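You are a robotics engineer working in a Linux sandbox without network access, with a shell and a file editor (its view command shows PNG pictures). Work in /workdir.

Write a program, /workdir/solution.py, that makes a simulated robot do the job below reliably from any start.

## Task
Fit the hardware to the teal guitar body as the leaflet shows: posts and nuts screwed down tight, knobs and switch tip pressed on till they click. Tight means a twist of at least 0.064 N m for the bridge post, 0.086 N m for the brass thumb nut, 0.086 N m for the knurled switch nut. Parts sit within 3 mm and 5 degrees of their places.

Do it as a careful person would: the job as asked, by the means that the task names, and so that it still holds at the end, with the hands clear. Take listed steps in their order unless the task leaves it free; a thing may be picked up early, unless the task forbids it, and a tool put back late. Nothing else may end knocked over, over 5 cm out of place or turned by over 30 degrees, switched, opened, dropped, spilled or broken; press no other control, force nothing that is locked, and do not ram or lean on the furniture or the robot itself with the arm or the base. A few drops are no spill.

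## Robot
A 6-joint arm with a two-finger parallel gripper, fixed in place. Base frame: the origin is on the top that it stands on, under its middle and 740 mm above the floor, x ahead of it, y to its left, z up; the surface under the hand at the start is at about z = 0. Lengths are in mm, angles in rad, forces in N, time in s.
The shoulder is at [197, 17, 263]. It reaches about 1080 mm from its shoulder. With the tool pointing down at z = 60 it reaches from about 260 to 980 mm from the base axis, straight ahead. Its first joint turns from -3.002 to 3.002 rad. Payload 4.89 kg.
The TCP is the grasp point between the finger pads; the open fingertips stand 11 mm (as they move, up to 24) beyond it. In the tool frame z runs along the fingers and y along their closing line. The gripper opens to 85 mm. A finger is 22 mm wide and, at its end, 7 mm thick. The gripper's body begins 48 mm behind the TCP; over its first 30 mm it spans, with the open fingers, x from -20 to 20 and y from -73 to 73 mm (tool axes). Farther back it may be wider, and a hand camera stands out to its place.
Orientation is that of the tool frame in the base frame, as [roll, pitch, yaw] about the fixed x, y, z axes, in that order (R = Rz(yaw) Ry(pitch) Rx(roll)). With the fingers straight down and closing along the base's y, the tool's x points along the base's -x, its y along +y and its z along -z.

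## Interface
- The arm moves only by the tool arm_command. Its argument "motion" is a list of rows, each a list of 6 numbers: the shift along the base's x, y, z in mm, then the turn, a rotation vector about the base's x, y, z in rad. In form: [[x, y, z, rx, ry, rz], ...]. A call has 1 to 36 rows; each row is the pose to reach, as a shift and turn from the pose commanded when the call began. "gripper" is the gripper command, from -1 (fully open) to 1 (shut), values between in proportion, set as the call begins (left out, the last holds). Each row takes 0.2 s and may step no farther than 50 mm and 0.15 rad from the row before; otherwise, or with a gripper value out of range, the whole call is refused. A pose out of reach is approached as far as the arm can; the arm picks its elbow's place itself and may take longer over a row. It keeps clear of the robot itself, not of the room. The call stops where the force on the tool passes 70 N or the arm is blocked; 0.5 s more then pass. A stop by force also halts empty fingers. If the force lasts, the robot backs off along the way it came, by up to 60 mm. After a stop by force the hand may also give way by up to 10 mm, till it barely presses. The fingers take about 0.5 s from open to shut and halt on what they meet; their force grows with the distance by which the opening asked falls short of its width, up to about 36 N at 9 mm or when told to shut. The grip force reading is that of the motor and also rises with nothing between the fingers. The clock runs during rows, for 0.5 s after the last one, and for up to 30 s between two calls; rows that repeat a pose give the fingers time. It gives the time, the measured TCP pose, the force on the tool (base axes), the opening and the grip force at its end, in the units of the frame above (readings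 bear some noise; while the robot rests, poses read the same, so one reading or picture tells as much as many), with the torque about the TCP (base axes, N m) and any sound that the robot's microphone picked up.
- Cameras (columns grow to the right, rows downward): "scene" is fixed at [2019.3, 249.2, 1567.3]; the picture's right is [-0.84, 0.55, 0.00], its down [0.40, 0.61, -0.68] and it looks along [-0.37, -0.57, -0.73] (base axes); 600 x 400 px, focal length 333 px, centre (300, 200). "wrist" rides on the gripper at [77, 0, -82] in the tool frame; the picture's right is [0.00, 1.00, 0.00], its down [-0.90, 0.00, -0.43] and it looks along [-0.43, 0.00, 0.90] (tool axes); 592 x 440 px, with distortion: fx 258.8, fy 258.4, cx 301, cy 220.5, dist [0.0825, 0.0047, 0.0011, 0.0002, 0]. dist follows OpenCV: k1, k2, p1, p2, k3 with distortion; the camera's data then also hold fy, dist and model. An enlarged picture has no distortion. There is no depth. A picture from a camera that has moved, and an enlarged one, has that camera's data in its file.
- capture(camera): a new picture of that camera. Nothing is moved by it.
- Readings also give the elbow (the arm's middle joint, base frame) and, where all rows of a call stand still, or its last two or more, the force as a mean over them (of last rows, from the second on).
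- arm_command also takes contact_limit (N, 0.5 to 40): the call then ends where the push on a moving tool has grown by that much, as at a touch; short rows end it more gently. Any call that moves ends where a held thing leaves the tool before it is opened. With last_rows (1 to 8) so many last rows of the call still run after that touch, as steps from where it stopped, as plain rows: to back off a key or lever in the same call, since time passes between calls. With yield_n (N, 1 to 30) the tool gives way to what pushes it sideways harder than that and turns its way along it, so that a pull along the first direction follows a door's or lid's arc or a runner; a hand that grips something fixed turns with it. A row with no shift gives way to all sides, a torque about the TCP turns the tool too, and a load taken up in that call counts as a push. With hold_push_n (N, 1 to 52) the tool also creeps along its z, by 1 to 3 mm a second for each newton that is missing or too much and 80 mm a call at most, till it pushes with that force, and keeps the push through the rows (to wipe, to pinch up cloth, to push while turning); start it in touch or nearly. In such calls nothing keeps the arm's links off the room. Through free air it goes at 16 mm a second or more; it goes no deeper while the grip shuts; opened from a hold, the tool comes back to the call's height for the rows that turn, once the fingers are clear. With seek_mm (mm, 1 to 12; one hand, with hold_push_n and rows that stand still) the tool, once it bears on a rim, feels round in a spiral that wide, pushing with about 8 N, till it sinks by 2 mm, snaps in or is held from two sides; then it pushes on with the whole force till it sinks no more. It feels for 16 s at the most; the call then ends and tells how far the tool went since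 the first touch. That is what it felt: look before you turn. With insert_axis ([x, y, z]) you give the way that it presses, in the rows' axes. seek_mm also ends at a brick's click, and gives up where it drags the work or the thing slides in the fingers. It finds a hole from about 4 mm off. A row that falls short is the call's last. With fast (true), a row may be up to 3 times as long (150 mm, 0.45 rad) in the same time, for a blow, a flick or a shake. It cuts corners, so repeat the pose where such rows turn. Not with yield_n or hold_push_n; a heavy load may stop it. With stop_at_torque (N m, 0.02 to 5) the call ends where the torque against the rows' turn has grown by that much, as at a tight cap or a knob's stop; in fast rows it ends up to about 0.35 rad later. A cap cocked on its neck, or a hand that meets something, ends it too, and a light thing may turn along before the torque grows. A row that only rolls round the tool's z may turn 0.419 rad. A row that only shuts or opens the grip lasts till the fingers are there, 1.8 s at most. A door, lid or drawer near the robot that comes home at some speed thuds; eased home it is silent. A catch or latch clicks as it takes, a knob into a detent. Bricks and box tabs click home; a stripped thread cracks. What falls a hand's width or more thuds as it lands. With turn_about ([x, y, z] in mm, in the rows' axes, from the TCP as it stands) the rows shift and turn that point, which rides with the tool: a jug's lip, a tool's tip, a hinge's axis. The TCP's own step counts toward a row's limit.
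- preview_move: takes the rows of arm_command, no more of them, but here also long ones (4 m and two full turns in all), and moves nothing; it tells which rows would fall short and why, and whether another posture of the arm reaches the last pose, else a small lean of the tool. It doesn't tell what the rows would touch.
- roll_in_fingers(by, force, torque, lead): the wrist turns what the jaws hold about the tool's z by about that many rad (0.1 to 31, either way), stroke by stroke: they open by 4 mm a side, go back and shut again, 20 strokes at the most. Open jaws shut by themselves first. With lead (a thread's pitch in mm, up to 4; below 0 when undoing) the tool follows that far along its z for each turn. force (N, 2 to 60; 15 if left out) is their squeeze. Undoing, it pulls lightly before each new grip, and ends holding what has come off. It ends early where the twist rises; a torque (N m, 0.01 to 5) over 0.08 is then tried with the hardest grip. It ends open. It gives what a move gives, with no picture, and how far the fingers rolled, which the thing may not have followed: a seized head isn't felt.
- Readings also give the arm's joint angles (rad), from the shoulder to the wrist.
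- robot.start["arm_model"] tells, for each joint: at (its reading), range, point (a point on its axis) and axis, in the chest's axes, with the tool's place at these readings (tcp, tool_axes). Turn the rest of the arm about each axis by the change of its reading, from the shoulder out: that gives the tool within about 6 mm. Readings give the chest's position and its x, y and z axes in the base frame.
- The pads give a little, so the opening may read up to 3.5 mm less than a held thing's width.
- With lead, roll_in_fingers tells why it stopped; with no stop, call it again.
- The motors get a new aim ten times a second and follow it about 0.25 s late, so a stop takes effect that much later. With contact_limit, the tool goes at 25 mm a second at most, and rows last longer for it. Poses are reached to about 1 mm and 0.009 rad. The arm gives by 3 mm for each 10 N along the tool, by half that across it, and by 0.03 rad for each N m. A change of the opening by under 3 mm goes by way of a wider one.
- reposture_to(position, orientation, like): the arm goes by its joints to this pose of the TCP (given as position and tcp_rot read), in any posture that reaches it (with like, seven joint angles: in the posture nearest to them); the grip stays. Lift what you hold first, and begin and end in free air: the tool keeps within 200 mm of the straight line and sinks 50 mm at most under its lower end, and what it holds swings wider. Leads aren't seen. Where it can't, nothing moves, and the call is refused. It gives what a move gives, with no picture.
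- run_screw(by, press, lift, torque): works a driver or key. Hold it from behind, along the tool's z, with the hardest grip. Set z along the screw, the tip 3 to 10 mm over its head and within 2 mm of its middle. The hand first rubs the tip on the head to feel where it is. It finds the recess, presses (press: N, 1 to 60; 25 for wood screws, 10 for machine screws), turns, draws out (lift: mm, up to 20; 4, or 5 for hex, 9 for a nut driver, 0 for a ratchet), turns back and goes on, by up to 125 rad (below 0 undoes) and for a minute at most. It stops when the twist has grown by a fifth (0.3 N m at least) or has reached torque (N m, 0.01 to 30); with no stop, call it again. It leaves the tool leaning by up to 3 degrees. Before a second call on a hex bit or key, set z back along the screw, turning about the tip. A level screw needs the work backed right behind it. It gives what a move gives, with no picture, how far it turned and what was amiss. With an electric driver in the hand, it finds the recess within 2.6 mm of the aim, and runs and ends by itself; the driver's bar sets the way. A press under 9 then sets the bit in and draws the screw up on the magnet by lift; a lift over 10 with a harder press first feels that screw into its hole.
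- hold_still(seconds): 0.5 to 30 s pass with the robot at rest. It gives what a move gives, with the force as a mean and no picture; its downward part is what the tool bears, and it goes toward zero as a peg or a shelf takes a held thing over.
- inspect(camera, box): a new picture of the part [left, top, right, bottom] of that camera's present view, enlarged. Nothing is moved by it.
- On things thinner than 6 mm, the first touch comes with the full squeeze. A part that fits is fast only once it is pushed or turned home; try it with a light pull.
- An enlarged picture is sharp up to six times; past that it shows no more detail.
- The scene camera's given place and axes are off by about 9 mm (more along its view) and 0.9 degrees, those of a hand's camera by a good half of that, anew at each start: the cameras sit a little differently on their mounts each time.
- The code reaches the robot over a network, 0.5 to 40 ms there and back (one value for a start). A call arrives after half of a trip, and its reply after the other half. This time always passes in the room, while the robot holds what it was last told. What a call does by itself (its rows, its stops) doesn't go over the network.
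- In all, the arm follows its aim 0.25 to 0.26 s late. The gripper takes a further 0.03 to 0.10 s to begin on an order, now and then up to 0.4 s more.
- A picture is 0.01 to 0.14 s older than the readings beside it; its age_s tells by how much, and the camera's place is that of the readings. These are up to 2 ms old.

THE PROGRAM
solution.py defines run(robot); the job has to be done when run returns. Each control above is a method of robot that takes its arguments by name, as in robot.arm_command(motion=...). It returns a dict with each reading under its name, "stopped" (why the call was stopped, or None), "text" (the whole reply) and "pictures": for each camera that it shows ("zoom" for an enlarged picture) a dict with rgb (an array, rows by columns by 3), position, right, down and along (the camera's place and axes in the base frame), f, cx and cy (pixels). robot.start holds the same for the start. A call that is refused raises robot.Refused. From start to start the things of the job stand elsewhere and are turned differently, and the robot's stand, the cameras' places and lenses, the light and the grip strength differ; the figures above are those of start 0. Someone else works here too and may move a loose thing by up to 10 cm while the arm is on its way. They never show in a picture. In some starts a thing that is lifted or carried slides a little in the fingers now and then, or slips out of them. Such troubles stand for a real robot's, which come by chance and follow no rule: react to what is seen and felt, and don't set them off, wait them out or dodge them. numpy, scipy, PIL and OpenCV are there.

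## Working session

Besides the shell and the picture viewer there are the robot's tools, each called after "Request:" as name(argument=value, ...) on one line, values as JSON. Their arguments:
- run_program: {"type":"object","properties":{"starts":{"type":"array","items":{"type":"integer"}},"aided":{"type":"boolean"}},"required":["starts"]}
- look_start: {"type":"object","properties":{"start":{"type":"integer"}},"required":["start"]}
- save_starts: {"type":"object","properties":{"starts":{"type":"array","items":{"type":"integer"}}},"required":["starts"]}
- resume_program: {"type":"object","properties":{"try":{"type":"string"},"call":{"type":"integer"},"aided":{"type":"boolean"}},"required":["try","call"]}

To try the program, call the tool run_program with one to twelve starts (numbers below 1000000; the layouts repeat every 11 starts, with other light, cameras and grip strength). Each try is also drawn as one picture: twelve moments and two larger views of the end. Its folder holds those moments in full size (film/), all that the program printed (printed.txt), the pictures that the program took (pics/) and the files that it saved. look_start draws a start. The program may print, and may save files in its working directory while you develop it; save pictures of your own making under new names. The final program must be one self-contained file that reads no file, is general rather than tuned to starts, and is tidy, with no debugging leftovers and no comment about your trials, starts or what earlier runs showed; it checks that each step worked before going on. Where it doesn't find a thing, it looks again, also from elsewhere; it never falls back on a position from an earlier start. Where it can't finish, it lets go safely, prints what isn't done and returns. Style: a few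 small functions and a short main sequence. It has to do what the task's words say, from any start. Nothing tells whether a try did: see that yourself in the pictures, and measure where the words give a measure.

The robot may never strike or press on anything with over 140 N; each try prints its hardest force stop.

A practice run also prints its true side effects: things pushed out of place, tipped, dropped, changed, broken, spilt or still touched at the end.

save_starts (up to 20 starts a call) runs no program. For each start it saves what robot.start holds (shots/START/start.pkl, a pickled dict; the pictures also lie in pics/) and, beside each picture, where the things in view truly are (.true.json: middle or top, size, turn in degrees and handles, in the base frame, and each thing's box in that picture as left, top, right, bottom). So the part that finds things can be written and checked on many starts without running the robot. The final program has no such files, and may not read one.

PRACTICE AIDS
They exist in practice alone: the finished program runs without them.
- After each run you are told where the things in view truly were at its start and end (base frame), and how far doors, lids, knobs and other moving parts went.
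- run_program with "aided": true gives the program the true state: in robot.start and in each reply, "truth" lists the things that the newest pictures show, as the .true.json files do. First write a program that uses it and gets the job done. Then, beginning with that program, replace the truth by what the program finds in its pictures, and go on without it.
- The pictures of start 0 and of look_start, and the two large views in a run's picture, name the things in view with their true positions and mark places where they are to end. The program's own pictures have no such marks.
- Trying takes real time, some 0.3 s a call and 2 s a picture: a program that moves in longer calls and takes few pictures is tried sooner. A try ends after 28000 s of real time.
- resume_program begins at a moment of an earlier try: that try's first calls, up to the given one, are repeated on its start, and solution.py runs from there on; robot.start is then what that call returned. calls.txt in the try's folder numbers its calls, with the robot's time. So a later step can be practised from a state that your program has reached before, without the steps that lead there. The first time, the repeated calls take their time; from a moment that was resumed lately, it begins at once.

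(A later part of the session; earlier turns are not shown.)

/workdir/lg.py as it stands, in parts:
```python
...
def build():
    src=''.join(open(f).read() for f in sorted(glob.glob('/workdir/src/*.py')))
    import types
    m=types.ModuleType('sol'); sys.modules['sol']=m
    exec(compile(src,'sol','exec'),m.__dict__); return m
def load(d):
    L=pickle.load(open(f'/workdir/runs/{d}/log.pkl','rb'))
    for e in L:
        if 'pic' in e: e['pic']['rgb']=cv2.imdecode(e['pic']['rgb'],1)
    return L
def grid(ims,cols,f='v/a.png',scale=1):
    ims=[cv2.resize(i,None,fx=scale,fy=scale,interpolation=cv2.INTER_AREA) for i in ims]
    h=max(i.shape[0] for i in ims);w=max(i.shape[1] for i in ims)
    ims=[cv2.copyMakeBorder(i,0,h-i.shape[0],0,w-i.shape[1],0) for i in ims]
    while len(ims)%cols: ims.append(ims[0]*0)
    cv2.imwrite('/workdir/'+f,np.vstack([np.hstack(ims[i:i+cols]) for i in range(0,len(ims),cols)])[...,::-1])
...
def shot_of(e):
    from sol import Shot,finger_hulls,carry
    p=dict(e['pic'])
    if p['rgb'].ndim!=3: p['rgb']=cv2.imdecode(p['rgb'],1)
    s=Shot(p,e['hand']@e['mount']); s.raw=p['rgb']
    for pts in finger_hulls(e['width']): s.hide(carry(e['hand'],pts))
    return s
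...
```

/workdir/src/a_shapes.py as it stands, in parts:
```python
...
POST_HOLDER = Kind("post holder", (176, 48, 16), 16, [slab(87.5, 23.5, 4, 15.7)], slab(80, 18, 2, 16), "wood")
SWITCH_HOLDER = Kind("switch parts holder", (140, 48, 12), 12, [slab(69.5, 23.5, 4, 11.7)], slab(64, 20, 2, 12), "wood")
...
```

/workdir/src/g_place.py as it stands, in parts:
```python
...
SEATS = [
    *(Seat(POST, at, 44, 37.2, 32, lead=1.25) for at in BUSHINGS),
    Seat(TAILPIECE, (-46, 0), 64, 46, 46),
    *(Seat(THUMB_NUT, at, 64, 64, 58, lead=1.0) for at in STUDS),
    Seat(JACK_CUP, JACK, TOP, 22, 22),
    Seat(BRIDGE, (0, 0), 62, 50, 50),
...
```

```bash
cd /workdir && cat src/e_bench.py src/f_pick.py
```

```text
# ---------------------------------------------------------------- what lies where

# Spots about the body at which loose things are looked for, and spots for what has gone astray.
SPOTS = [(-290, -70), (-260, 140), (380, 100), (400, -70), (-190, -20), (-160, 200), (490, 20), (-400, -40)]
FAR_SPOTS = list(product((-30, 150, -210, 330, -390, 510), (-110, 90)))


def headings(thing):
    """A thing turned in all ways that look different."""
    degrees = [0] if thing.aimless else np.arange(0, 360, 12) if thing.kind.round else np.arange(0, 180, 4)
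    return [thing.turned(yaw) for yaw in np.radians(degrees)]


def recognise(shot, kind, middle, reach):
    """The things of a kind that may stand in their usual way within `reach` of a point."""
    for rough in search(shot, headings(lying(kind, (*middle[:2], kind.rest))), reach, 0.8 if kind.round else 1.7, 6):
        if rough.merit > 0.3 and rough.shows_in(shot):
            pose, share = fit(shot, kind.edges, rough.pose, kind.free, 2.5)
            if share > 0.6 and rough.merit + share > 1.25 and painted(shot, kind, pose) > 0.5:
                yield Thing(kind, pose, rough.merit + share)


def recognise_fallen(shot, kind, middle, reach):
    """The things of a kind that may lie within `reach` of a point, at any height and on any side."""
    for level, pitch in product(range(0, 66, 12), (0, *kind.topples)):
        guess = lying(kind, (0, 0, level), pitch)
        rough = search(shot, headings(guess.moved(shot.behind(middle, guess.middle[2]))), reach, 0.5 if kind.round else 1.2)[0]
        if rough.merit > 0.25 and rough.shows_in(shot) and painted(shot, kind, rough.pose) > 0.4:
            pose, share = fit(shot, unhidden(rough, shot), rough.pose, (X, Y, Z, YAW), 1.5, 10.0)
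            yield Thing(kind, pose, rough.merit + share)


def triangulate(thing, first, second):
    """A thing that shows in one picture, at the height and lean at which it shows in another too."""
    views = [(shot, unhidden(thing, shot)) for shot in (first, second)]
    guesses = [thing.moved(first.behind(thing.middle, thing.middle[2] + by)).pose for by in np.arange(-30, 31, 2)]
    level, leaning = (best(fit_views(views, guess, free, 1.5, 10.0) for guess in guesses)
                      for free in ((X, Y, Z, YAW), range(6) if thing.upright else (X, Y, Z, PITCH, YAW)))
    return Thing(thing.kind, *(leaning if leaning[1] > level[1] + 0.1 else level))


class Bench:
    """The body, what is fitted to it, and the loose things as they were last seen."""

    def __init__(self, arm, body, kinds):
        self.arm, self.body = arm, body
        self.loose = Counter(kinds + [POST_HOLDER, SWITCH_HOLDER])
        self.things, self.tried, self.grips = [], [], []
        self.fitted, self.marks = list(PEGS), np.vstack(list(MARKS.values()))      # in the body's frame

    def fixtures(self):
        return [Thing(BODY, self.body)] + [Thing(thing.kind, self.body @ thing.pose) for thing in self.fitted]

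    def all(self, kind):
        return [thing for thing in self.things if thing.kind is kind]

    def worth_trying(self, thing):
        return sum(old.kind is thing.kind and norm(old.middle - thing.middle) < 6 for old in self.tried) < 3

    def has_place(self, thing):
        """Whether a thing can stand there beside those already known: on its holder, or else free on the table."""
        under = [other for other in self.things + [Thing(BODY, self.body)] if thing.overlaps(other)]
        return (len(self.all(thing.kind)) < self.loose[thing.kind] and under == self.all(HOLDER_OF.get(thing.kind))
                and self.worth_trying(thing))

    def survey(self):
        """Look round the body till all loose things are well seen."""
        seen, self.things = [], []
        for spot in SPOTS:
            wanted = [kind for kind, count in self.loose.items() if sum(thing.merit > 1.5 for thing in self.all(kind)) < count]
            point = carry(self.body, (*spot, 10))
            shot = self.arm.look(point, 330, 390) if wanted else None
            if shot:
                seen += [thing for kind in wanted for thing in recognise(shot, kind, point, 220)]
                self.things = []
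                for thing in sorted(seen, key=lambda thing: (thing.kind in HOLDER_OF, -thing.merit)):
                    if self.has_place(thing):
                        self.things.append(thing)
        print('survey',[(t.kind.name,t.pose[:3,3].round(1).tolist(),round(t.merit,2)) for t in self.things])  # dev
        print('  missing',[k.name for k,c in self.loose.items() if len(self.all(k))<c])  # dev

    def hunt(self, kind, point):
        """A part that may have fallen near a point, or None."""
        point, leads = np.r_[point[:2], 20], []
        if not self.arm.look(point, 280, 2000):
            return None
        for tile in point + list(product((-60, 0, 60), (-60, 0, 60), [0])):
            shot = self.arm.shoot(tile, 1.35 * max(kind.size) + 125)
            for other in self.things + self.fixtures():
                if other.kind is kind or kind.drums and other.kind.drums and other.kind.hue == kind.hue:
                    shot.hide(carry(other.pose, other.kind.hull))
            leads += [(thing, shot) for thing in sorted(recognise_fallen(shot, kind, tile, 32), key=merit)[-2:]]
        for thing, shot in sorted(leads, key=lambda lead: -lead[0].merit)[:4]:
            print('  lead',shot.idx,thing.middle,round(tilt_of(thing.pose),2),round(np.degrees(yaw_of(thing.pose))),round(thing.merit,2))  # dev
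            aslant = thing.merit > 0.9 and self.arm.look(thing.middle, 190, 1.35 * max(kind.size) + 60, (1.2, -1.2, 0), (0.7, -0.3))
            thing = aslant and triangulate(thing, shot, aslant)
            if thing: print('    both',aslant.idx,thing.middle,round(tilt_of(thing.pose),2),round(thing.pose[2,1],2),round(np.degrees(yaw_of(thing.pose))),round(thing.merit,2),'bottom',round(thing.bottom,1))  # dev
            if thing and thing.merit > 0.5 and thing.bottom > -4 and self.worth_trying(thing):
                return thing
        return None

    def find(self, kind, near=None):
        """Take a loose part of a kind off the list: the one near a point, where it was lost, else any."""
        thing = None if near is None else self.hunt(kind, near)
        if not thing and (near is not None or not self.all(kind)):
            self.survey()
        thing = thing or max(self.all(kind), key=merit, default=None)
        spots = [holder.middle for holder in self.all(HOLDER_OF.get(kind))] + [carry(self.body, (*spot, 0)) for spot in FAR_SPOTS]
        for point in spots if near is None else sorted(spots, key=lambda spot: norm(spot - near)):
            thing = thing or self.hunt(kind, point)
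        if not thing:
            raise Trouble("it was not found")
        self.things = [other for other in self.things if other is not thing]
        self.tried.append(thing)
        return thing

    def crowding(self, points):
        """A cost for how near the points come to other things; high where they touch one."""
        points = points + (0, 0, 1)
        gaps = [other.gaps(points).min() for other in self.things + self.fixtures() + [self.arm.leaflet]] + [points[:, 2].min()]
        return sum(2 * max(0, 5 - gap) + 30 * (gap < 0.3) for gap in gaps)

    def lowered(self, way, hull):
        """A way at the least heights at which a hull, in the hand's frame, passes over everything."""
        steps, fixtures, needs = [self.arm.aim] + self.arm.path(way[1:], 22), self.fixtures(), []
        for pose in steps:
            points = carry(pose, hull)
            floor = np.max([np.where(thing.beside(points) < 12, max(thing.top, 30), 30) for thing in fixtures], axis=0)
            needs.append(pose[2, 3] + (floor + 8 - points[:, 2]).max())
        heights = [*maximum_filter1d(needs, 3), needs[-1]]
        return [raised(pose, height - pose[2, 3]) for pose, height in zip(steps + steps[-1:], heights)]

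    def sight(self, shot):
        """Note the body's pose as it shows in a close picture. Returns whether it showed."""
        body, share = best(fit(shot, self.marks, self.body, FLAT, window) for window in (1.5, 5))
        seen = share > (0.3 if abs(carry(body, OUTLINE @ np.eye(2, 3)) - carry(self.body, OUTLINE @ np.eye(2, 3))).max() < 3 else 0.45)
        d=inv(self.body)@body; print('  body',shot.idx,d[:2,3],round(np.degrees(yaw_of(d)),2),round(share,2),body[:2,3],round(np.degrees(yaw_of(body)),2))  # dev
        if seen:
            self.body = body
        return seen

    def relocate(self):
        """Find the body anew."""
        rough = find_body(self.arm)
        shot = self.arm.look(carry(rough, (30, -25, TOP)), 230, 300, tilts=(0.4, 0.2, 0.6))
        pose, share = fit(shot, self.marks, raised(rough, self.body[2, 3]), FLAT, 5.0, 10.0) if shot else (rough, 0)
        print('  relocate',pose[:3,3],np.degrees(yaw_of(pose)),share)  # dev
        if share < 0.45:
            raise Trouble("the body's marks were not seen")
        self.body = pose

    def mount(self, thing):
        """Note a part, in the body's frame, as fitted: its edges replace the marks that it hides."""
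        edges, turn = thing.kind.edges[thing.kind.edges[:, 6] == RIM], thing.pose[:3, :3]
        edges = np.c_[carry(thing.pose, edges[:, :3]), edges[:, 3:6] @ turn.T, edges[:, 6]]
        self.marks = np.vstack([self.marks[thing.gaps(self.marks[:, :3]) > 2], edges])
        self.fitted.append(thing)
        self.loose[thing.kind] -= 1
# ---------------------------------------------------------------- picking up

SLACK = 7.0     # how much wider than a part the fingers open
HOVER = 60.0    # distance from which a part is measured
STOOP = -0.37   # the tilt of the hand at which it takes a toppled part
# Tilts of the hand, and how far from the pads' lowest end it holds a part at each.
CORNER = {0: 11, 0.2: 5, 0.4: 3.2, 0.6: 2.2, 0.75: 0, 0.95: -2}


def upright_grips(kind, tilts):
    """Poses of the hand in the frame of an upright part, each with a cost."""
    offsets, heights = (0,) if kind.round else (0, -10, 10, -20, 20), {kind.grip, max(kind.grip, -0.4)}
    for turn, tilt, offset, height in product(kind.turns, tilts, offsets, heights):
        corner = frame(yaw=turn) @ frame((offset + CORNER[tilt], 0, height), 0, tilt)
        yield abs(offset) / 8 + 3 * (height - kind.grip), corner @ frame((-11, 0, finger_reach(kind.size[1])))


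def toppled_grips(thing):
    """Poses of the hand in the frame of a toppled part. The hand leans toward the part's top, so that it can
    turn it upright, and holds it as far from the pads' lowest corner as the floor allows."""
    radius, bottom, top = thing.kind.drums[0]
    on_its_head = thing.pose[2, 2] < -0.9
    spot = carry(thing.pose, (0, 0, bottom + 1.5 if thing.pose[2, 2] < -0.2 else top - 1.5))
    depth = 1.3 + radius / 5
    across = min(17, (spot[2] - thing.bottom - 0.6 - depth * np.cos(STOOP)) / np.sin(-STOOP))
    for turn in thing.kind.turns if on_its_head else [0]:
        hand = frame(spot, yaw_of(thing.pose) + turn, STOOP) @ frame((11 - across, 0, finger_reach(2 * radius) - depth))
        yield 0, inv(thing.pose) @ hand


def awkwardness(arm, bench, pose):
    """Low where the hand is upright and the camera, or the wrist of a tilted hand, is on the knobs' side of
    the body, away from the leaflet. Infinite where the arm has no room, or the wrist is too near or too far."""
    if not 215 < norm(carry(pose, (0, 0, 242))[:2] - arm.axis) < 920 or arm.clearance(pose) < 0:
        return np.inf
    tilt = tilt_of(pose)
    away = yaw_of(bench.body) + (np.pi / 2 if tilt < 0.15 else -np.pi / 2)
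    return 12 * abs(tilt) + abs(wrap(yaw_of(pose) - away))


def approach(arm, bench, thing, tilts):
    """Bring the open hand near a thing, for the easiest grip that has room and was not tried before.
    Returns the hand's pose in the thing's frame at that grip."""
    hull, options = hand_hull(thing.kind.size[1] + SLACK), []
    for cost, hold in upright_grips(thing.kind, tilts) if thing.upright else toppled_grips(thing):
        goal = thing.pose @ hold
        cost += awkwardness(arm, bench, goal)
        if np.isfinite(cost):
            tried = sum(norm(change_of(inv(old) @ goal) / (8, 8, 8, 0.4, 0.4, 0.4)) < 1 for old in bench.grips)
            options.append((cost + 4 * tried + bench.crowding(carry(goal, hull)), hold))
    arm.grip(thing.kind.size[1] + SLACK)
    for cost, hold in sorted(options, key=lambda option: option[0]):
        goal = thing.pose @ hold
        if arm.travel(goal @ frame((0, 0, HOVER)), goal):
            print('  grip',round(cost,1),'of',round(min(o[0] for o in options),1),'yaw',round(np.degrees(yaw_of(goal))),'tilt',round(tilt_of(goal),2),hold[:3,3],'clear',round(arm.clearance(goal)))  # dev
            bench.grips.append(goal)
            return hold
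    raise Trouble("there is no way to grip it")


def measure(arm, guess, reach, least=0.95):
    """The pose of a part that lies near the guess, from a close picture."""
    shot = arm.shoot(guess.middle, 1.35 * max(guess.kind.size) + 2.5 * reach + 5)
    thing = locate(shot, guess, reach)
    print('  measure',shot.idx,thing.middle-guess.middle,round(np.degrees(wrap(yaw_of(thing.pose)-yaw_of(guess.pose))),2),round(thing.merit,2))  # dev
    if thing.merit < least:
        raise Trouble("it is not where it was expected")
    return thing.pose


def take(arm, bench, thing, tilts=tuple(CORNER)):
    """Close the fingers on a thing. Returns its pose in the hand."""
    kind, hold = thing.kind, approach(arm, bench, thing, tilts)
    thing.pose = measure(arm, thing, 12)
    goal = thing.pose @ hold
    arm.settle(goal @ frame((0, 0, 20)), 2)
    if all(arm.sink(goal, 8, step) > 2 for step in (4, 1)):
        raise Trouble("the fingers met something on their way down")
    arm.creep(goal, 0.9)
    measure(arm, thing, 2)
    arm.grip(0)
    print('  width',arm.width,arm.push,arm.pose[:3,3]-goal[:3,3])  # dev
    if not -4 < arm.width - kind.size[1] < 1.5:
        raise Trouble("the fingers did not close on it")
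    arm.load, arm.clicked = kind.size[1], False
    squared = thing.pose @ frame(yaw=yaw_of(inv(thing.pose) @ arm.pose))
    return inv(arm.pose) @ measure(arm, Thing(kind, squared), 3, 0.6)


def withdraw(arm, by=22):
    """Rise off a peg or out of a hole, then go back along the fingers."""
    if arm.pose[2, 3] < CRUISE:
        clear = raised(arm.aim, 14)
        arm.move(clear, clear @ frame((0, 0, by)), step=10)


def bring(arm, bench, kind, held, places, aside=0.0):
    """Carry a held part, low over everything, to above the easiest of the places, or so far beside that, away from
    the camera. Returns that place."""
    open_hand = hand_hull(kind.size[1] + SLACK)
    hull = np.vstack([open_hand, carry(held, kind.hull), carry(held, kind.paint)])
    hands = [place @ inv(held) for place in places]
    for hand in sorted(hands, key=lambda hand: awkwardness(arm, bench, hand) + bench.crowding(carry(hand, open_hand))):
        if arm.travel(shifted(hand, (aside, 0, 40, 0, 0, 0)), hand, lambda way: bench.lowered(way, hull)):
            return hand @ held
    raise Trouble("its place is out of reach")


def set_down(arm, bench, thing, held):
    """Put a held part back where it lay, as nearly upright as the hand can lean."""
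    kind = thing.kind
    place = lying(kind, (*thing.middle[:2], thing.bottom), max(tilt_of(inv(held)) - max(CORNER), 0))
    places = [place.turned(yaw_of(thing.pose) + turn).pose for turn in kind.turns]
    hand = bring(arm, bench, kind, held, places) @ inv(held)
    arm.settle(raised(hand, 14), 2)
    arm.sink(hand, 6, 2)
```

```bash
cd /workdir && cat src/g_place.py; echo -----; cat hook.py; echo -----; cat build.py; echo ------; cat e40.py; echo -----; cat lg.py; cat pr.sh bd.sh dv.sh; cat drop.py
```

```text
# ---------------------------------------------------------------- fitting

TWIST = 0.15    # N m to which posts and nuts are tightened


@dataclass(eq=False)
class Seat:
    kind: Kind
    at: tuple           # in the body's frame
    entry: float        # height of the part's underside when it meets its mate
    rests: float        # when it has gone as far as it goes freely
    home: float         # and in the end
    lead: float = 0.0   # pitch of its thread
    clicks: bool = False

    def pose(self, z, turn=0.0):
        return frame((*self.at, z), np.pi / 2 + turn)

    def bears(self, pose):
        """Whether a part at this pose, in the body's frame, sits on it."""
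        square = pose[2, 2] > 0.996 and (self.kind.round or abs(wrap(yaw_of(pose) - np.pi / 2, np.pi)) < 0.05)
        return square and norm(pose[:2, 3] - self.at) < 2.2 and pose[2, 3] < self.rests + 2


SEATS = [
    *(Seat(POST, at, 44, 37.2, 32, lead=1.25) for at in BUSHINGS),
    Seat(TAILPIECE, (-46, 0), 64, 46, 46),
    *(Seat(THUMB_NUT, at, 64, 64, 58, lead=1.0) for at in STUDS),
    Seat(JACK_CUP, JACK, TOP, 22, 22),
    Seat(BRIDGE, (0, 0), 62, 50, 50),
    Seat(DISC, SWITCH, 52, TOP, TOP),
    Seat(SWITCH_NUT, SWITCH, 52, 50.4, 44, lead=1.0),
    *(Seat(kind, at, TOP, 32, 32) for kind, at in zip((SILVER_PICKUP, SLIM_PICKUP, BLACK_PICKUP), CAVITIES)),
    *(Seat(kind, at, 54, TOP, TOP) for kind, at in zip((WIDE_RING, SLIM_RING, WIDE_RING), CAVITIES)),
    Seat(TIP, SWITCH, 68.7, 62, 59, clicks=True),
    *(Seat(KNOB, at, 56.2, 48, 45, clicks=True) for at in POTS),
]


def in_hand(arm, kind, held):
    """The pose in the hand of a part that is held upright. It may have slid along the pads."""
    pose = arm.pose @ held
    shot = arm.shoot(carry(pose, (0, 0, kind.face)), 1.35 * max(kind.size) + 15)
    seen, share = fit(shot, kind.edges, pose, kind.free, 1.0)
    print('  in hand',shot.idx,held[:3,3],change_of(inv(pose)@seen),round(share,2),arm.width)  # dev
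    if share < 0.6 or norm(seen[:3, 3] - pose[:3, 3]) > 0.35:
        slides = [fit(shot, kind.edges, pose @ frame((x, 0, z)), (X, Z), 1.5, 5.0)
                  for x, z in product(range(-6, 7, 2), range(-8, 5, 2))]
        seen, share = max(slides, key=lambda slide: slide[1] - 0.02 * norm(slide[0][:3, 3] - pose[:3, 3]))
        print('  SLID',change_of(inv(pose)@seen),round(share,2))  # dev
    if share < 0.35:
        raise Trouble("it has turned in the fingers")
    return inv(arm.pose) @ seen


def line_up(arm, bench, seat, held):
    """Bring a held part over its seat and measure both. Returns the part's pose in the hand, and the hand's pose
    at which the part would stand on the table under its seat."""
    places = [bench.body @ seat.pose(seat.rests, turn) for turn in seat.kind.turns]
    place = inv(bench.body) @ bring(arm, bench, seat.kind, held, places, 18 + 28 * tilt_of(inv(held)))
    shot = arm.shoot(carry(bench.body, (*seat.at, TOP)), 220)
    shot.hide(carry(arm.pose @ held, seat.kind.hull))
    if not bench.sight(shot):
        bench.relocate()
    place = bring(arm, bench, seat.kind, held, [bench.body @ place])
    held = in_hand(arm, seat.kind, held)
    return held, raised(place, -seat.rests) @ inv(held)


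def insert(arm, bench, seat, held):
    """Let a held part down onto its mate, as far as it goes or as the fingers have room."""
    for attempt in range(4):
        held, hand = line_up(arm, bench, seat, held)
        above = arm.pose[2, 3] - hand[2, 3]
        lowest = max(seat.rests - 1.5, TOP + 1.5 - carry(inv(held), np.vstack(finger_hulls(arm.width)))[:, 2].min())
        enough = max(seat.rests, lowest) + np.clip(0.4 * (seat.entry - max(seat.rests, lowest)), 1.5, 3.5)

        def tell(tag):  # dev
            p=inv(hand@held)@arm.pose@held; print('  ',tag,p[:3,3],round(np.degrees(yaw_of(p)),2),round(arm.push,1),arm.width,(arm.stopped or '')[:20],'enough',round(enough,1))  # dev
        arm.move(raised(hand, above))
        arm.settle(raised(hand, seat.entry + 2), 3)
        tell('above')  # dev
        if lowest + arm.sink(raised(hand, lowest), 10, 1.2) > enough and attempt:
            tell('STUCK')  # dev
            arm.feel(12)
        tell('sunk')  # dev
        *aside, height = arm.pose[:3, 3] - hand[:3, 3]
        if height < enough and norm(aside) < 2.5:
            return
        print('  STUCK')  # dev
        arm.lift(above - height, 3)
    raise Trouble("it did not go onto its mate")


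def deliver(arm, bench, seat, thing):
    """Take a loose part to its seat. The thing's pose follows it, also through a mishap."""
    held = take(arm, bench, thing)
    try:
        withdraw(arm)
        if tilt_of(inv(held)) > 1.3:
            raise Trouble("it has to be turned over first")
        insert(arm, bench, seat, held)
    except Trouble:
        if arm.load:
            set_down(arm, bench, thing, held)
        raise
    finally:
        thing.pose = arm.pose @ held
    thing.pose = bench.body @ seat.pose(seat.rests)


def let_go(arm, kind, by=22):
    arm.grip(kind.size[1] + SLACK)
    withdraw(arm, by)


def screw_down(arm, bench, seat, thing):
    """Turn a part that sits on its thread till it is tight. The hand has to stand straight over it for that."""
    kind = seat.kind
    straight = carry(thing.pose, (0, 0, kind.grip + finger_reach(kind.size[1])))
    if not arm.load or arm.pose[2, 2] < 0.999 or norm(arm.pose[:3, 3] - straight) > 2:
        print('  regrip',arm.pose[:3,3]-straight)  # dev
        let_go(arm, kind)
        take(arm, bench, thing, tilts=(0,))
    arm.load = 0.0
    for _ in range(int((seat.rests - seat.home) / seat.lead * 2 * np.pi / 20 + 1.5)):
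        arm.note(arm.robot.roll_in_fingers(by=20, force=20, torque=TWIST, lead=seat.lead))
        left = arm.pose[2, 3] - straight[2] + (inv(bench.body) @ thing.pose)[2, 3] - seat.home
        print('  rolled',arm.reply['fingers rolled'],(arm.pose[:3,3]-straight)[:2],round(left,1),arm.stopped)  # dev
        if arm.stopped:
            break
    if "torque asked for" not in (arm.stopped or "") or left > 3:
        raise Trouble("it did not screw down tight")


def press_home(arm, bench, seat):
    """Press a part that sits on its shaft till it clicks: in the grip, or else on its top with the fingertips."""
    if arm.load and not arm.clicked:
        arm.sink(raised(arm.aim, seat.home - seat.rests - 4), 15, 0.7)
    if arm.clicked:
        return
    print('  PRESS on top')  # dev
    let_go(arm, seat.kind)
    tops = [bench.body @ seat.pose(seat.home + seat.kind.size[2] + finger_reach(0), turn) for turn in seat.kind.turns]
    for top in sorted(tops, key=lambda top: awkwardness(arm, bench, top)):
        if arm.travel(raised(top, 15), top):
            arm.grip(0)
            left = arm.sink(raised(top, -8), 28, 0.7) - 8
            print('  pressed',round(left,1),arm.push)  # dev
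            if arm.clicked or abs(left) < 1:
                return
            break
    raise Trouble("it did not click")


def finish(arm, bench, seat, thing):
    """Fasten a part that sits on its seat, let go, and make sure that it is home."""
    if seat.lead:
        screw_down(arm, bench, seat, thing)
    if seat.clicks:
        press_home(arm, bench, seat)
    if arm.load and not seat.clicks:
        let_go(arm, seat.kind)
        thing.pose = measure(arm, thing, 4)
        if not seat.bears(inv(bench.body) @ thing.pose):
            raise Trouble("it is not home")
    else:
        let_go(arm, seat.kind)
    bench.mount(Thing(seat.kind, seat.pose(seat.home) if seat.kind.round else inv(bench.body) @ thing.pose))


def install(arm, bench, seat):
    """Fit one part. After a mishap, go on from wherever it has come to lie."""
    near = None
    for _ in range(10):
        thing = bench.find(seat.kind, near)
        try:
            if not seat.bears(inv(bench.body) @ thing.pose):
                deliver(arm, bench, seat, thing)
            return finish(arm, bench, seat, thing)
        except Trouble as trouble:
            print(f"{seat.kind.name}: {trouble}, trying again")
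            print('  TROUBLE at',arm.reply['clock'],arm.pose[:3,3],thing.middle)  # dev
            near = thing.middle
            back_off(arm, seat.kind)
    raise Trouble("it could not be fitted")


def back_off(arm, kind):
    with suppress(Trouble):
        let_go(arm, kind, HOVER)


def run(robot):
    arm, undone = Arm(robot), list(SEATS)
    try:
        body = find_body(arm)
        arm.rear = body[:3, 1]
        arm.leaflet = find_leaflet(arm, body)
        print('leaflet',(inv(body)@arm.leaflet.pose@inv(LEAN))[:2,3],round(np.degrees(yaw_of(inv(body)@arm.leaflet.pose@inv(LEAN)))),arm.leaflet.merit)  # dev
        bench = Bench(arm, calibrate(arm, body), [seat.kind for seat in SEATS])
        print('body',bench.body[:3,3],np.degrees(yaw_of(bench.body)))  # dev
        for seat in SEATS:
            install(arm, bench, seat)
            undone.remove(seat)
        _last_look(arm, bench)  # dev
    except (Trouble, robot.Refused) as trouble:
        print(f"Stopped: {trouble}. Not fitted: {', '.join(seat.kind.name for seat in undone)}")
    with suppress(Trouble, robot.Refused):
        arm.lift(max(CRUISE - arm.pose[2, 3], 10), 30)
-----


# ======== development hooks
import pickle as _pk, time as _tm
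np.set_printoptions(precision=2,suppress=True,linewidth=200)
_LOG=[]
_shoot=Arm.shoot
def _shoot2(self,point,span):
    rob=self.robot
    class W:
        def inspect(s,**k):
            s.r=rob.inspect(**k); return s.r
    self.robot=w=W()
    try: shot=_shoot(self,point,span)
    finally: self.robot=rob
    p=dict(w.r['pictures']['zoom']); p['rgb']=cv2.imencode('.png',p['rgb'])[1]
    import sys
    f=sys._getframe(1); tag=f.f_code.co_name+'<'+f.f_back.f_code.co_name
    _LOG.append(dict(pic=p,hand=self.pose.copy(),mount=self.mount.copy(),point=np.array(point),span=span,truth=w.r.get('truth'),tag=tag,clock=self.reply['clock'],width=self.width))
    shot.idx=len(_LOG)-1
    return shot
Arm.shoot=_shoot2
_run=run
def run(robot):
    try: _run(robot)
    finally:
        _pk.dump(_LOG,open('log.pkl','wb')); print('\n'*1+'.'*3000)
_STD={'clock','position','tcp_rot','ft_force','mean force','wrist_torque','grip_width','grip_force','joint angles','elbow','chest position','chest axes',"joints allow a turn about the tool's z of",'fingers rolled','strokes','stopped','stops so far','hardest press of base, trunk or arm so far'}
_note=Arm.note
def _note2(self,reply):
    _note(self,reply)
    if reply.get('clock',0)>0:
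        for l in reply['text'].splitlines():
            if l.split(':')[0] not in _STD and 'force on the tool changed' not in l: print('   >>',reply['clock'],l[:150])
Arm.note=_note2
_CMD=[]
_command=Arm.command
def _command2(self,poses,**o):
    aim=self.aim.copy()
    try: _command(self,poses,**o)
    finally: _CMD.append(dict(aim=aim,goal=poses[-1].copy(),pose=self.pose.copy(),stopped=self.stopped,opt=o,clock=self.reply['clock'],width=self.width,force=np.array(self.reply['ft_force']),joints=self.reply['joint angles'],elbow=self.reply['elbow']))
Arm.command=_command2
_run2=run
def run(robot):
    try: _run2(robot)
    finally: _pk.dump(_CMD,open('cmd.pkl','wb'))
def _last_look(arm,bench):
    arm.look(carry(bench.body,(40,-20,TOP)),330,420,(1.5,0))
_install=install
def install(arm,bench,seat):
    if not _wanted(seat): return
    print('=====',seat.kind.name,seat.at,arm.reply['clock'])
    try: return _install(arm,bench,seat)
    except Trouble as t: print('FAILED',t)
    except Exception:
        import traceback; print('FAILED',traceback.format_exc()); back_off(arm,seat.kind)
-----
import sys,glob,re
src=''.join(open(f).read().rstrip('\n')+'\n\n\n' for f in sorted(glob.glob('/workdir/src/*.py'))).rstrip('\n')+'\n'
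if sys.argv[1]=='final':
    src=''.join(l for l in src.splitlines(True) if not l.rstrip().endswith('# dev'))
else:
    only=sys.argv[2] if len(sys.argv)>2 else 'range(20)'
    src+='\n\n'+open('/workdir/hook.py').read()+f'\ndef _wanted(seat): return [s is seat for s in SEATS].index(True) in {only}\n'
open('/workdir/solution.py','w').write(src)
------
def run(robot):
    arm=Arm(robot); rng=np.random.default_rng(int(arm.lens['rgb'].sum()))
    body=find_body(arm); arm.rear=body[:3,1]; arm.leaflet=find_leaflet(arm,body)
    bench=Bench(arm,calibrate(arm,body),[s.kind for s in SEATS]); bench.survey()
    order=[0,1,3,5,8,15,16,17]+list(rng.choice([2,6,7,9,10,12,13],3,replace=False))
    cases=[]; fallen=[]
    for n in order:
        seat=SEATS[n]; kind=seat.kind; print('=====',kind.name,arm.reply['clock'])
        try:
            if not bench.all(kind): continue
            thing=bench.find(kind)
            try: held=take(arm,bench,thing)
            except Trouble as t: print('take',t); back_off(arm,kind); continue
            withdraw(arm)
            topple=kind in (THUMB_NUT,SWITCH_NUT,KNOB) or kind.drums and rng.random()<0.4
            done=False
            if topple:
                for _ in range(400):
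                    spot=carry(bench.body,(rng.uniform(-330,350),rng.uniform(-130,110),0))
                    b=Thing(BODY,bench.body); on=cv2.pointPolygonTest(OUTLINE,tuple(carry(inv(bench.body),spot)[:2]),True)
                    if -30<on<25 or min(t.beside([spot])[0] for t in bench.things+fallen+bench.fixtures()[1:])<32: continue
                    t0=tilt_of(inv(held)); hand=frame((*spot[:2],(TOP if on>0 else 0)+52),rng.uniform(-3.14,3.14),t0+1.3 if t0<0.1 else -0.7)
                    if np.isfinite(awkwardness(arm,bench,hand)) and bench.crowding(carry(hand,hand_hull(30)))<1 and arm.travel(hand): done=True; break
            if not done:
                move=arm.move
                def half(*poses,**k): move(*poses[:max(int(len(poses)*rng.uniform(0.2,1.05)),1)],**k)
                arm.move=half
                try: bring(arm,bench,kind,held,[bench.body@seat.pose(seat.rests,t) for t in kind.turns])
                finally: del arm.move
                about=arm.pose@held; arm.move(raised(about@frame(tilt=rng.uniform(-.1,.1),roll=rng.uniform(-.1,.1))@inv(held),3))
            at=(arm.pose@held)[:3,3]
        except Trouble as t:
            print('TROUBLE',t); at=arm.pose[:3,3].copy(); done=False
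        try:
            arm.grip(kind.size[1]+14); arm.lift(30)
            point=np.r_[at[:2],20]; first=len(_LOG)
            if not arm.look(point,280,2000): print('no look',at); continue
            for tile in point+list(product((-60,0,60),(-60,0,60),[0])): arm.shoot(tile,1.35*max(kind.size)+125)
            name={'switch nut':'knurled switch nut'}.get(kind.name,kind.name)
            T=[t for t in _LOG[first]['truth'] if t['name']==name and all(norm(np.array(t['centre'])-o.middle)>4 for o in bench.things+fallen)]
            print('DROP',done,at,carry(inv(bench.body),at),[(t['centre'],t['tilt'],t['yaw']) for t in T])
            c=dict(kind=kind.name,first=first,at=at,body=bench.body,leaflet=arm.leaflet.pose,things=[(t.kind.name,t.pose) for t in bench.things],fallen=[(t.kind.name,t.pose) for t in fallen],truth=None,close=[])
            if T:
                t=min(T,key=lambda t:norm(np.array(t['centre'])-at)); c['truth']=t; m=np.array(t['centre'])
                fallen.append(lying(kind,(0,0,0)).moved(m))
                for turns,tilts in (((1.2,-1.2,0),(0.7,-0.3)),((-1.2,2.4,0),(0.7,-0.3))):
                    if arm.look(m,190,1.35*max(kind.size)+60,turns,tilts): c['close'].append(len(_LOG)-1)
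            cases.append(c); _pk.dump(cases,open('cases.pkl','wb'))
        except Trouble as t: print('TROUBLE2',t)
-----
import pickle,cv2,numpy as np,glob,sys
def build():
    src=''.join(open(f).read() for f in sorted(glob.glob('/workdir/src/*.py')))
    import types
    m=types.ModuleType('sol'); sys.modules['sol']=m
    exec(compile(src,'sol','exec'),m.__dict__); return m
def load(d):
    L=pickle.load(open(f'/workdir/runs/{d}/log.pkl','rb'))
    for e in L:
        if 'pic' in e: e['pic']['rgb']=cv2.imdecode(e['pic']['rgb'],1)
    return L
def grid(ims,cols,f='v/a.png',scale=1):
    ims=[cv2.resize(i,None,fx=scale,fy=scale,interpolation=cv2.INTER_AREA) for i in ims]
    h=max(i.shape[0] for i in ims);w=max(i.shape[1] for i in ims)
    ims=[cv2.copyMakeBorder(i,0,h-i.shape[0],0,w-i.shape[1],0) for i in ims]
    while len(ims)%cols: ims.append(ims[0]*0)
    cv2.imwrite('/workdir/'+f,np.vstack([np.hstack(ims[i:i+cols]) for i in range(0,len(ims),cols)])[...,::-1])
np.set_printoptions(precision=2,suppress=True,linewidth=200)
def shot_of(e):
    from sol import Shot,finger_hulls,carry
    p=dict(e['pic'])
    if p['rgb'].ndim!=3: p['rgb']=cv2.imdecode(p['rgb'],1)
    s=Shot(p,e['hand']@e['mount']); s.raw=p['rgb']
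    for pts in finger_hulls(e['width']): s.hide(carry(e['hand'],pts))
    return s
def overlay(s,edges,pose,txt='',col=(255,0,255)):
    from sol import showing,carry
    im=s.raw.copy(); pts,_=showing(edges,pose,s)
    for u,v in s.pixels(carry(pose,pts)): cv2.circle(im,(int(round(u*8)),int(round(v*8))),10,col,-1,cv2.LINE_AA,3)
    cv2.putText(im,txt,(5,25),0,0.8,(255,255,0),2); return im
# pr.sh RUN [extra filter]
grep -v '^\.\.\.\|^survey\|hardest press\|^$' runs/$1/printed.txt | grep -v "${2:-zzzz}" | cut -c1-${3:-150}
# bd.sh "[indices]" topple_probability
cd /workdir && python build.py dev "$1" && echo "TOPPLE=$2" >> solution.py && cat drop.py >> solution.py && python -c "import solution"
python /workdir/build.py dev && python - <<F
s=open('/workdir/solution.py').read()
i=s.index('# ======== development hooks')
open('/workdir/solution.py','w').write(s[:i]+open('/workdir/$1').read()+'\n'+s[i:])
F
# development experiment: let each part fall once on purpose
_DROP=dict(armed=False,rng=None,bench=None)
_install3=install
def install(arm,bench,seat):
    if _DROP['rng'] is None: _DROP['rng']=np.random.default_rng(int(arm.lens['rgb'].sum()))
    _DROP['armed']=True; _DROP['bench']=bench
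    _install3(arm,bench,seat)
def _truth(arm,kind,at):
    arm.shoot(np.r_[at[:2],10],2000)
    for t in _LOG[-1]['truth'] or []:
        for t in (t['things'] if isinstance(t,dict) and 'things' in t else [t]):
            if isinstance(t,dict) and t['name']==kind.name and norm(np.array(t['centre'][:2])-at[:2])<150: print('  TRUTH',{k:v for k,v in t.items() if k!='box'})
_hunt=Bench.hunt
def _hunt2(self,kind,point):
    print('  hunt at',point,self.arm.reply['clock']); t0=_tm.process_time()
    r=_hunt(self,kind,point); print('  hunt took',round(_tm.process_time()-t0,1)); _truth(self.arm,kind,point); return r
Bench.hunt=_hunt2
_bring=bring
def bring(arm,bench,kind,held,places):
    rng=_DROP['rng']
    if not _DROP['armed']: return _bring(arm,bench,kind,held,places)
    _DROP['armed']=False
    if kind.drums and rng.random()<TOPPLE:
        for _ in range(300):
            spot=np.r_[arm.pose[:2,3]+rng.uniform(-170,170,2),0]
            if not 330<norm(spot[:2]-arm.axis)<800 or min(t.beside([spot])[0] for t in bench.things+bench.fixtures()[:1])<45: continue
            t0=tilt_of(inv(held)); hand=frame((*spot[:2],62),arm.bearing(spot)+rng.uniform(-1,1),t0+1.25 if t0<0.1 else t0-1.25)
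            if arm.travel(hand): break
        print('  DROP toppled at',(arm.pose@held)[:3,3])
    else:
        move=arm.move
        def half(*poses,**k):
            move(*poses[:max(int(len(poses)*rng.uniform(0.15,1.1)),1)],**k)
        arm.move=half
        try: _bring(arm,bench,kind,held,places)
        finally: del arm.move
        print('  DROP at',(arm.pose@held)[:3,3],'body frame',carry(inv(bench.body),(arm.pose@held)[:3,3]))
    arm.grip(kind.size[1]+12)
    raise Trouble('dropped on purpose')
```

```bash
cd /workdir && for s in 132 133 134 135; do echo "#### $s"; bash pr.sh 026_start$s 'measure\|  grip \|width' 170; done
```

```text
#### 132
  missing []
===== bridge post 172.2
DROP False [ 252.52 -547.26   74.19] [-66.97  57.92  74.31] [([253.0, -547.0, 57.0], 0, 100.0)]
===== bridge post 213.5
DROP False [ 328.32 -530.89   75.02] [-50.85 -17.93  75.15] [([328.0, -531.0, 57.0], 0, 101.0)]
===== brass thumb nut 256.4
DROP True [ 358.1  -318.33   87.68] [161.62 -48.4   87.8 ] [([376.0, -335.0, 47.0], 180, -164.0)]
===== jack cup 298.0
DROP True [ 274.55 -291.43   84.97] [188.79  35.07  85.1 ] [([327.0, -323.0, 45.0], 79, 59.0)]
===== switch nut 340.1
DROP True [ 210.58 -476.61   80.71] [ 3.82 99.63 80.84] []
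===== switch tip 378.2
DROP False [ 230.16 -293.39   79.09] [186.97  79.46  79.22] []
===== control knob 412.7
DROP True [ 264.14 -363.58   75.25] [116.67  45.71  75.38] [([262.0, -363.0, 50.0], 0, 179.0)]
===== control knob 463.5
DROP True [ 289.09 -351.86   86.17] [128.31  20.72  86.3 ] [([320.0, -372.0, 46.0], 137, -117.0)]
===== switch disc 510.1
DROP False [ 230.49 -198.43   59.4 ] [281.93  78.83  59.53] [([231.0, -199.0, 1.0], 0, 84.0)]
===== saddle bridge 551.6
DROP False [ 376.19 -602.65   65.95] [-122.76  -65.57   66.07] [([376.0, -602.0, 48.0], 0, 96.0)]
===== slim pickup ring 596.6
DROP False [ 310.23 -374.04   59.53] [106.06  -0.35  59.65] [([308.0, -391.0, 55.0], 60, 91.0)]
#### 133
  missing []
===== bridge post 136.2
DROP False [ 197.69 -649.16   40.89] [-168.79  113.12   41.19] [([226.0, -631.0, 9.0], 121, 159.0)]
===== bridge post 188.1
take the fingers did not close on it
===== brass thumb nut 213.4
DROP True [ 307.93 -343.9    79.09] [136.04   1.7   79.39] [([297.0, -344.0, 50.0], 90, 75.0)]
===== jack cup 250.1
TROUBLE it slipped out of the fingers
DROP False [ 399.9 -775.5  148.9] [-295.91  -88.6   149.2 ] [([396.0, -909.0, 13.0], 180, -61.0)]
===== switch nut 291.5
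TROUBLE it slipped out of the fingers
DROP False [ 238.3 -427.6  150.8] [ 52.61  71.65 151.1 ] [([336.0, -320.0, 42.0], 90, -179.0)]
===== switch tip 343.8
DROP False [ 253.17 -201.83   53.49] [278.33  55.9   53.8 ] [([243.0, -206.0, 4.0], 90, 71.0)]
===== control knob 389.8
DROP True [ 243.65 -289.2    87.53] [190.99  65.76  87.84] [([272.0, -299.0, 50.0], 180, -120.0)]
===== control knob 435.8
DROP True [ 373.77 -484.76   86.56] [ -5.08 -63.6   86.87] [([383.0, -525.0, 50.0], 180, -98.0)]
===== silver pickup 480.6
DROP False [ 309.12 -430.08   53.24] [49.86  0.84 53.55] [([310.0, -430.0, 43.0], 0, 90.0)]
===== slim white pickup 532.2
DROP False [ 443.91 -169.22   41.97] [ 310.19 -134.96   42.27] [([431.0, -164.0, 31.0], 90, 128.0)]
===== saddle bridge 577.9
DROP False [ 365.82 -623.75   54.86] [-144.03  -55.11   55.17] [([366.0, -624.0, 48.0], 0, 105.0)]
#### 134
  missing []
===== bridge post 173.6
DROP False [ 157.   -653.05   41.09] [-173.48  152.74   41.32] [([180.0, -655.0, 9.0], 65, 95.0)]
===== bridge post 218.0
DROP True [ 250.73 -305.03   84.62] [174.74  59.75  84.85] [([260.0, -317.0, 51.0], 65, -129.0)]
===== brass thumb nut 264.1
DROP True [ 275.97 -291.84   86.68] [187.98  34.55  86.92] [([280.0, -284.0, 50.0], 90, -40.0)]
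===== jack cup 310.3
DROP True [ 324.38 -702.67   28.43] [-222.74  -14.75   28.66] [([348.0, -700.0, 13.0], 79, -96.0)]
===== switch nut 362.9
DROP True [ 216.54 -548.07   80.32] [-68.38  93.42  80.55] [([212.0, -546.0, 46.0], 0, -113.0)]
===== switch tip 418.4
DROP False [246.43 -99.14  41.61] [380.62  64.5   41.84] [([289.0, -105.0, 5.0], 90, 90.0)]
===== control knob 464.4
DROP True [ 303.19 -401.2    87.84] [78.68  7.09 88.08] [([315.0, -436.0, 40.0], 180, 174.0)]
===== control knob 513.6
DROP True [ 178.04 -453.78   86.05] [ 25.83 132.13  86.28] [([215.0, -449.0, 50.0], 180, -60.0)]
===== slim white pickup 557.9
DROP False [ 422.08 -188.64   41.11] [ 291.5  -111.34   41.35] [([409.0, -230.0, 9.0], 90, 69.0)]
===== slim pickup ring 606.1
DROP False [ 331.24 -123.75   40.86] [356.18 -20.36  41.1 ] [([317.0, -96.0, 4.0], 0, 68.0)]
===== silver pickup 651.0
DROP False [ 341.25 -399.48   67.53] [ 80.49 -30.96  67.76] [([341.0, -399.0, 53.0], 0, 94.0)]
#### 135
  missing []
===== bridge post 135.0
DROP True [ 245.75 -410.14   86.24] [70.01 64.3  86.31] [([325.0, -425.0, 41.0], 65, 164.0)]
===== bridge post 190.2
DROP False [ 316.66 -542.51   55.04] [-62.51  -6.31  55.12] [([316.0, -542.0, 57.0], 0, 113.0)]
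===== brass thumb nut 232.2
DROP True [ 278.52 -405.11   87.4 ] [74.97 31.52 87.47] [([290.0, -423.0, 40.0], 90, -21.0)]
===== jack cup 273.0
DROP True [ 383.27 -353.1    84.38] [126.74 -73.35  84.46] [([360.0, -392.0, 54.0], 180, 139.0)]
===== switch nut 317.3
DROP True [ 190.98 -211.06   35.15] [269.21 118.62  35.22] []
===== switch tip 353.6
DROP False [ 246.55 -199.4    51.78] [280.76  63.02  51.86] []
===== control knob 383.6
DROP True [ 189.8  -508.84   86.36] [-28.56 120.47  86.43] [([205.0, -537.0, 50.0], 180, -137.0)]
===== control knob 432.7
DROP True [ 289.75 -546.26   86.43] [-66.21  20.61  86.51] []
===== slim pickup ring 462.6
DROP False [ 333.09 -317.65   51.34] [162.3  -23.25  51.42] [([332.0, -317.0, 43.0], 10, 92.0)]
===== silver pickup 504.4
DROP False [ 443.86 -176.45   40.8 ] [ 303.26 -134.34   40.87] [([442.0, -203.0, 26.0], 25, -17.0)]
===== saddle bridge 547.4
DROP False [ 385.59 -637.72   52.98] [-157.88  -75.02   53.05] [([389.0, -640.0, 6.0], 90, 1.0)]
```

```bash
cd /workdir && for s in 132 133 134 135 136 137 138 139 140 141 142; do echo "#### $s"; bash pr.sh 026_start$s 'measure\|  grip \|width\|=====\|^DROP' 170; done; python - <<'E'
import pickle,numpy as np
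np.set_printoptions(precision=1,suppress=True,linewidth=200)
for s in (132,134,138):
    C=pickle.load(open(f'runs/026_start{s}/cmd.pkl','rb'))
    for c in C:
        if c['stopped'] and 'contact_limit' not in c['opt']: print(s,c['clock'],c['stopped'],c['aim'][:3,3],c['goal'][:3,3],c['pose'][:3,3],c['force'],c['width'])
E
```

```text
#### 132
  missing []
#### 133
  missing []
take the fingers did not close on it
TROUBLE it slipped out of the fingers
TROUBLE it slipped out of the fingers
#### 134
  missing []
#### 135
  missing []
#### 136
  missing []
take the fingers did not close on it
#### 137
  missing []
TROUBLE it slipped out of the fingers
#### 138
  missing []
   >> 359.7 heard: thud
TROUBLE it slipped out of the fingers
TROUBLE it slipped out of the fingers
#### 139
  missing []
#### 140
  missing []
take the fingers met something on their way down
#### 141
  missing []
#### 142
  missing []
take it is not where it was expected
132 551.6 stopped in row 19: the force on the tool passed its limit at 70 N (the readings are from after the stop); the commanded pose is now the measured one [ 325.  -161.    55.8] [ 299.9 -273.6   56.6] [ 300.3 -275.9   65.1] [-0.1 -0.3  0.2] 51.4
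134 606.1 stopped in row 6: the force on the tool passed its limit at 70 N (the readings are from after the stop); the commanded pose is now the measured one [ 398.5 -310.9  150.2] [ 387.2 -321.7   53.7] [ 388.3 -322.9   66.9] [-1.6 -2.4  3.2] 32.1
138 359.7 stopped in row 13: the held thing left the tool; the commanded pose is now the measured one [207.  -70.7  74.2] [ 367.  -358.3   94. ] [ 325.  -220.9  150.1] [0.  0.1 0.2] 0.0
138 508.1 stopped in row 19: the force on the tool passed its limit at 70 N (the readings are from after the stop); the commanded pose is now the measured one [ 298.1 -107.1   56.8] [ 274.8 -217.2   58.3] [ 274.8 -216.7   65. ] [0.7 0.8 1.8] 47.1
138 532.4 stopped in row 12: the held thing left the tool; the commanded pose is now the measured one [ 431.6 -104.2   71.4] [ 370.9 -296.7   86. ] [ 387.9 -269.    85.1] [0.8 0.  0.6] 0.0
138 557.1 stopped in row 4: the held thing left the tool; the commanded pose is now the measured one [ 397.5 -321.5   66.7] [ 397.5 -321.5   74.3] [ 396.7 -321.4   67.2] [ 0.6 -0.1  3.2] 32.1
```

```bash
cd /workdir && python - <<'E'
import pickle,numpy as np,collections
np.set_printoptions(precision=1,suppress=True,linewidth=200)
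R=collections.defaultdict(list)
for s in range(132,143):
    C=pickle.load(open(f'runs/026_start{s}/cases.pkl','rb'))
    for c in C:
        t=c['truth']
        if t: 
            b=np.linalg.inv(c['body'])@np.r_[t['centre'],1]
            R[c['kind']].append(f"{t['tilt']}@z{t['centre'][2]:.0f},d{np.linalg.norm(np.array(t['centre'][:2])-c['at'][:2]):.0f}")
        else: R[c['kind']].append('none')
for k,v in R.items(): print(k,v)
E
```

```text
bridge post ['0@z57,d1', '0@z57,d0', '121@z9,d34', '65@z9,d23', '65@z51,d15', '65@z41,d81', '0@z57,d1', '121@z51,d22', '0@z57,d1', '0@z57,d1', '65@z51,d14', '0@z57,d1', '65@z51,d21', '0@z57,d0', '65@z51,d14', '96@z9,d51', '121@z51,d48', '121@z9,d33', '121@z9,d36', '0@z52,d1']
brass thumb nut ['180@z47,d24', '90@z50,d11', '90@z50,d9', '90@z40,d21', '90@z40,d13', '90@z40,d13', '180@z47,d23', '90@z40,d23', '180@z47,d23', '180@z47,d25', '180@z47,d22']
jack cup ['79@z45,d61', '180@z13,d134', '79@z13,d24', '180@z54,d45', '180@z55,d46', '79@z45,d36', '0@z25,d1', '79@z55,d21', '79@z13,d28', '180@z13,d60', '79@z13,d71']
switch nut ['none', '90@z42,d145', '0@z46,d5', 'none', 'none', '90@z52,d9', 'none', 'none', 'none', 'none']
switch tip ['none', '90@z4,d11', '90@z5,d43', 'none', '0@z9,d0', '90@z46,d12', 'none', 'none', 'none', 'none', '90@z47,d8']
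control knob ['0@z50,d2', '137@z46,d37', '180@z50,d30', '180@z50,d41', '180@z40,d37', '180@z50,d37', '180@z50,d32', 'none', '136@z39,d21', 'none', '180@z50,d39', '180@z50,d37', 'none', 'none', '180@z50,d36', '180@z50,d39', '180@z50,d30', '90@z44,d28', 'none', '180@z50,d44', '180@z50,d38', '180@z50,d43']
saddle bridge ['0@z48,d1', '0@z48,d0', '90@z6,d4', '90@z48,d7', '119@z49,d17', '0@z6,d2', '12@z59,d1']
slim pickup ring ['60@z55,d17', '0@z4,d31', '10@z43,d1', '44@z53,d3', '0@z46,d0']
silver pickup ['0@z43,d1', '0@z53,d1', '25@z26,d27', '0@z53,d0', '0@z53,d9', '0@z53,d1']
slim white pickup ['90@z31,d14', '90@z9,d54', '180@z11,d55']
tailpiece ['0@z52,d0', '90@z10,d21']
switch disc ['0@z1,d4', '0@z43,d1', '0@z1,d1', '0@z1,d0']
wide pickup ring ['0@z45,d28']
```

```bash
cd /workdir && cat > hc.py <<'E'
# cases of run 026
import lg,pickle,numpy as np,cv2
S=lg.build()
from sol import *
KINDS={k.name:k for k in [s.kind for s in SEATS]+[POST_HOLDER,SWITCH_HOLDER]}
def cases(s):
    L=pickle.load(open(f'/workdir/runs/026_start{s}/log.pkl','rb'))
    C=pickle.load(open(f'/workdir/runs/026_start{s}/cases.pkl','rb'))
    return L,C
E
python - <<'E'
from hc import *
L,C=cases(135)
for c in C:
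    if c['truth'] is None:
        print(c['kind'],c['at'],[(t['name'],t['centre'],t.get('tilt')) for t in L[c['first']]['truth'] if t['name'] in (c['kind'],'knurled switch nut')])
print(L[C[0]['first']]['truth'][:3])
ims=[]
for s in (132,133,134,135,136,137):
    L,C=cases(s); c=C[5]; sh=lg.shot_of(L[c['first']]); ims.append(sh.raw)
lg.grid(ims,3)
E
```

```text
switch nut [ 190.98 -211.06   35.15] []
switch tip [ 246.55 -199.4    51.78] []
control knob [ 289.75 -546.26   86.43] [('control knob', [205.0, -537.0, 50.0], 180), ('control knob', [306.0, -736.0, 8.0], 0)]
[{'name': 'black pickup', 'centre': [424.0, -172.0, 11.0], 'size': [38.0, 70.0, 22.0], 'yaw': 107.0, 'tilt': 0, 'foot_top_z': [0.0, 22.0]}, {'name': 'wide pickup ring', 'centre': [323.0, -150.0, 3.0], 'size': [46.0, 88.0, 7.0], 'yaw': 93.0, 'tilt': 0, 'foot_top_z': [0.0, 7.0]}, {'name': 'slim white pickup', 'centre': [408.0, -83.0, 11.0], 'size': [18.0, 70.0, 22.0], 'yaw': 82.0, 'tilt': 0, 'foot_top_z': [0.0, 22.0]}]
```

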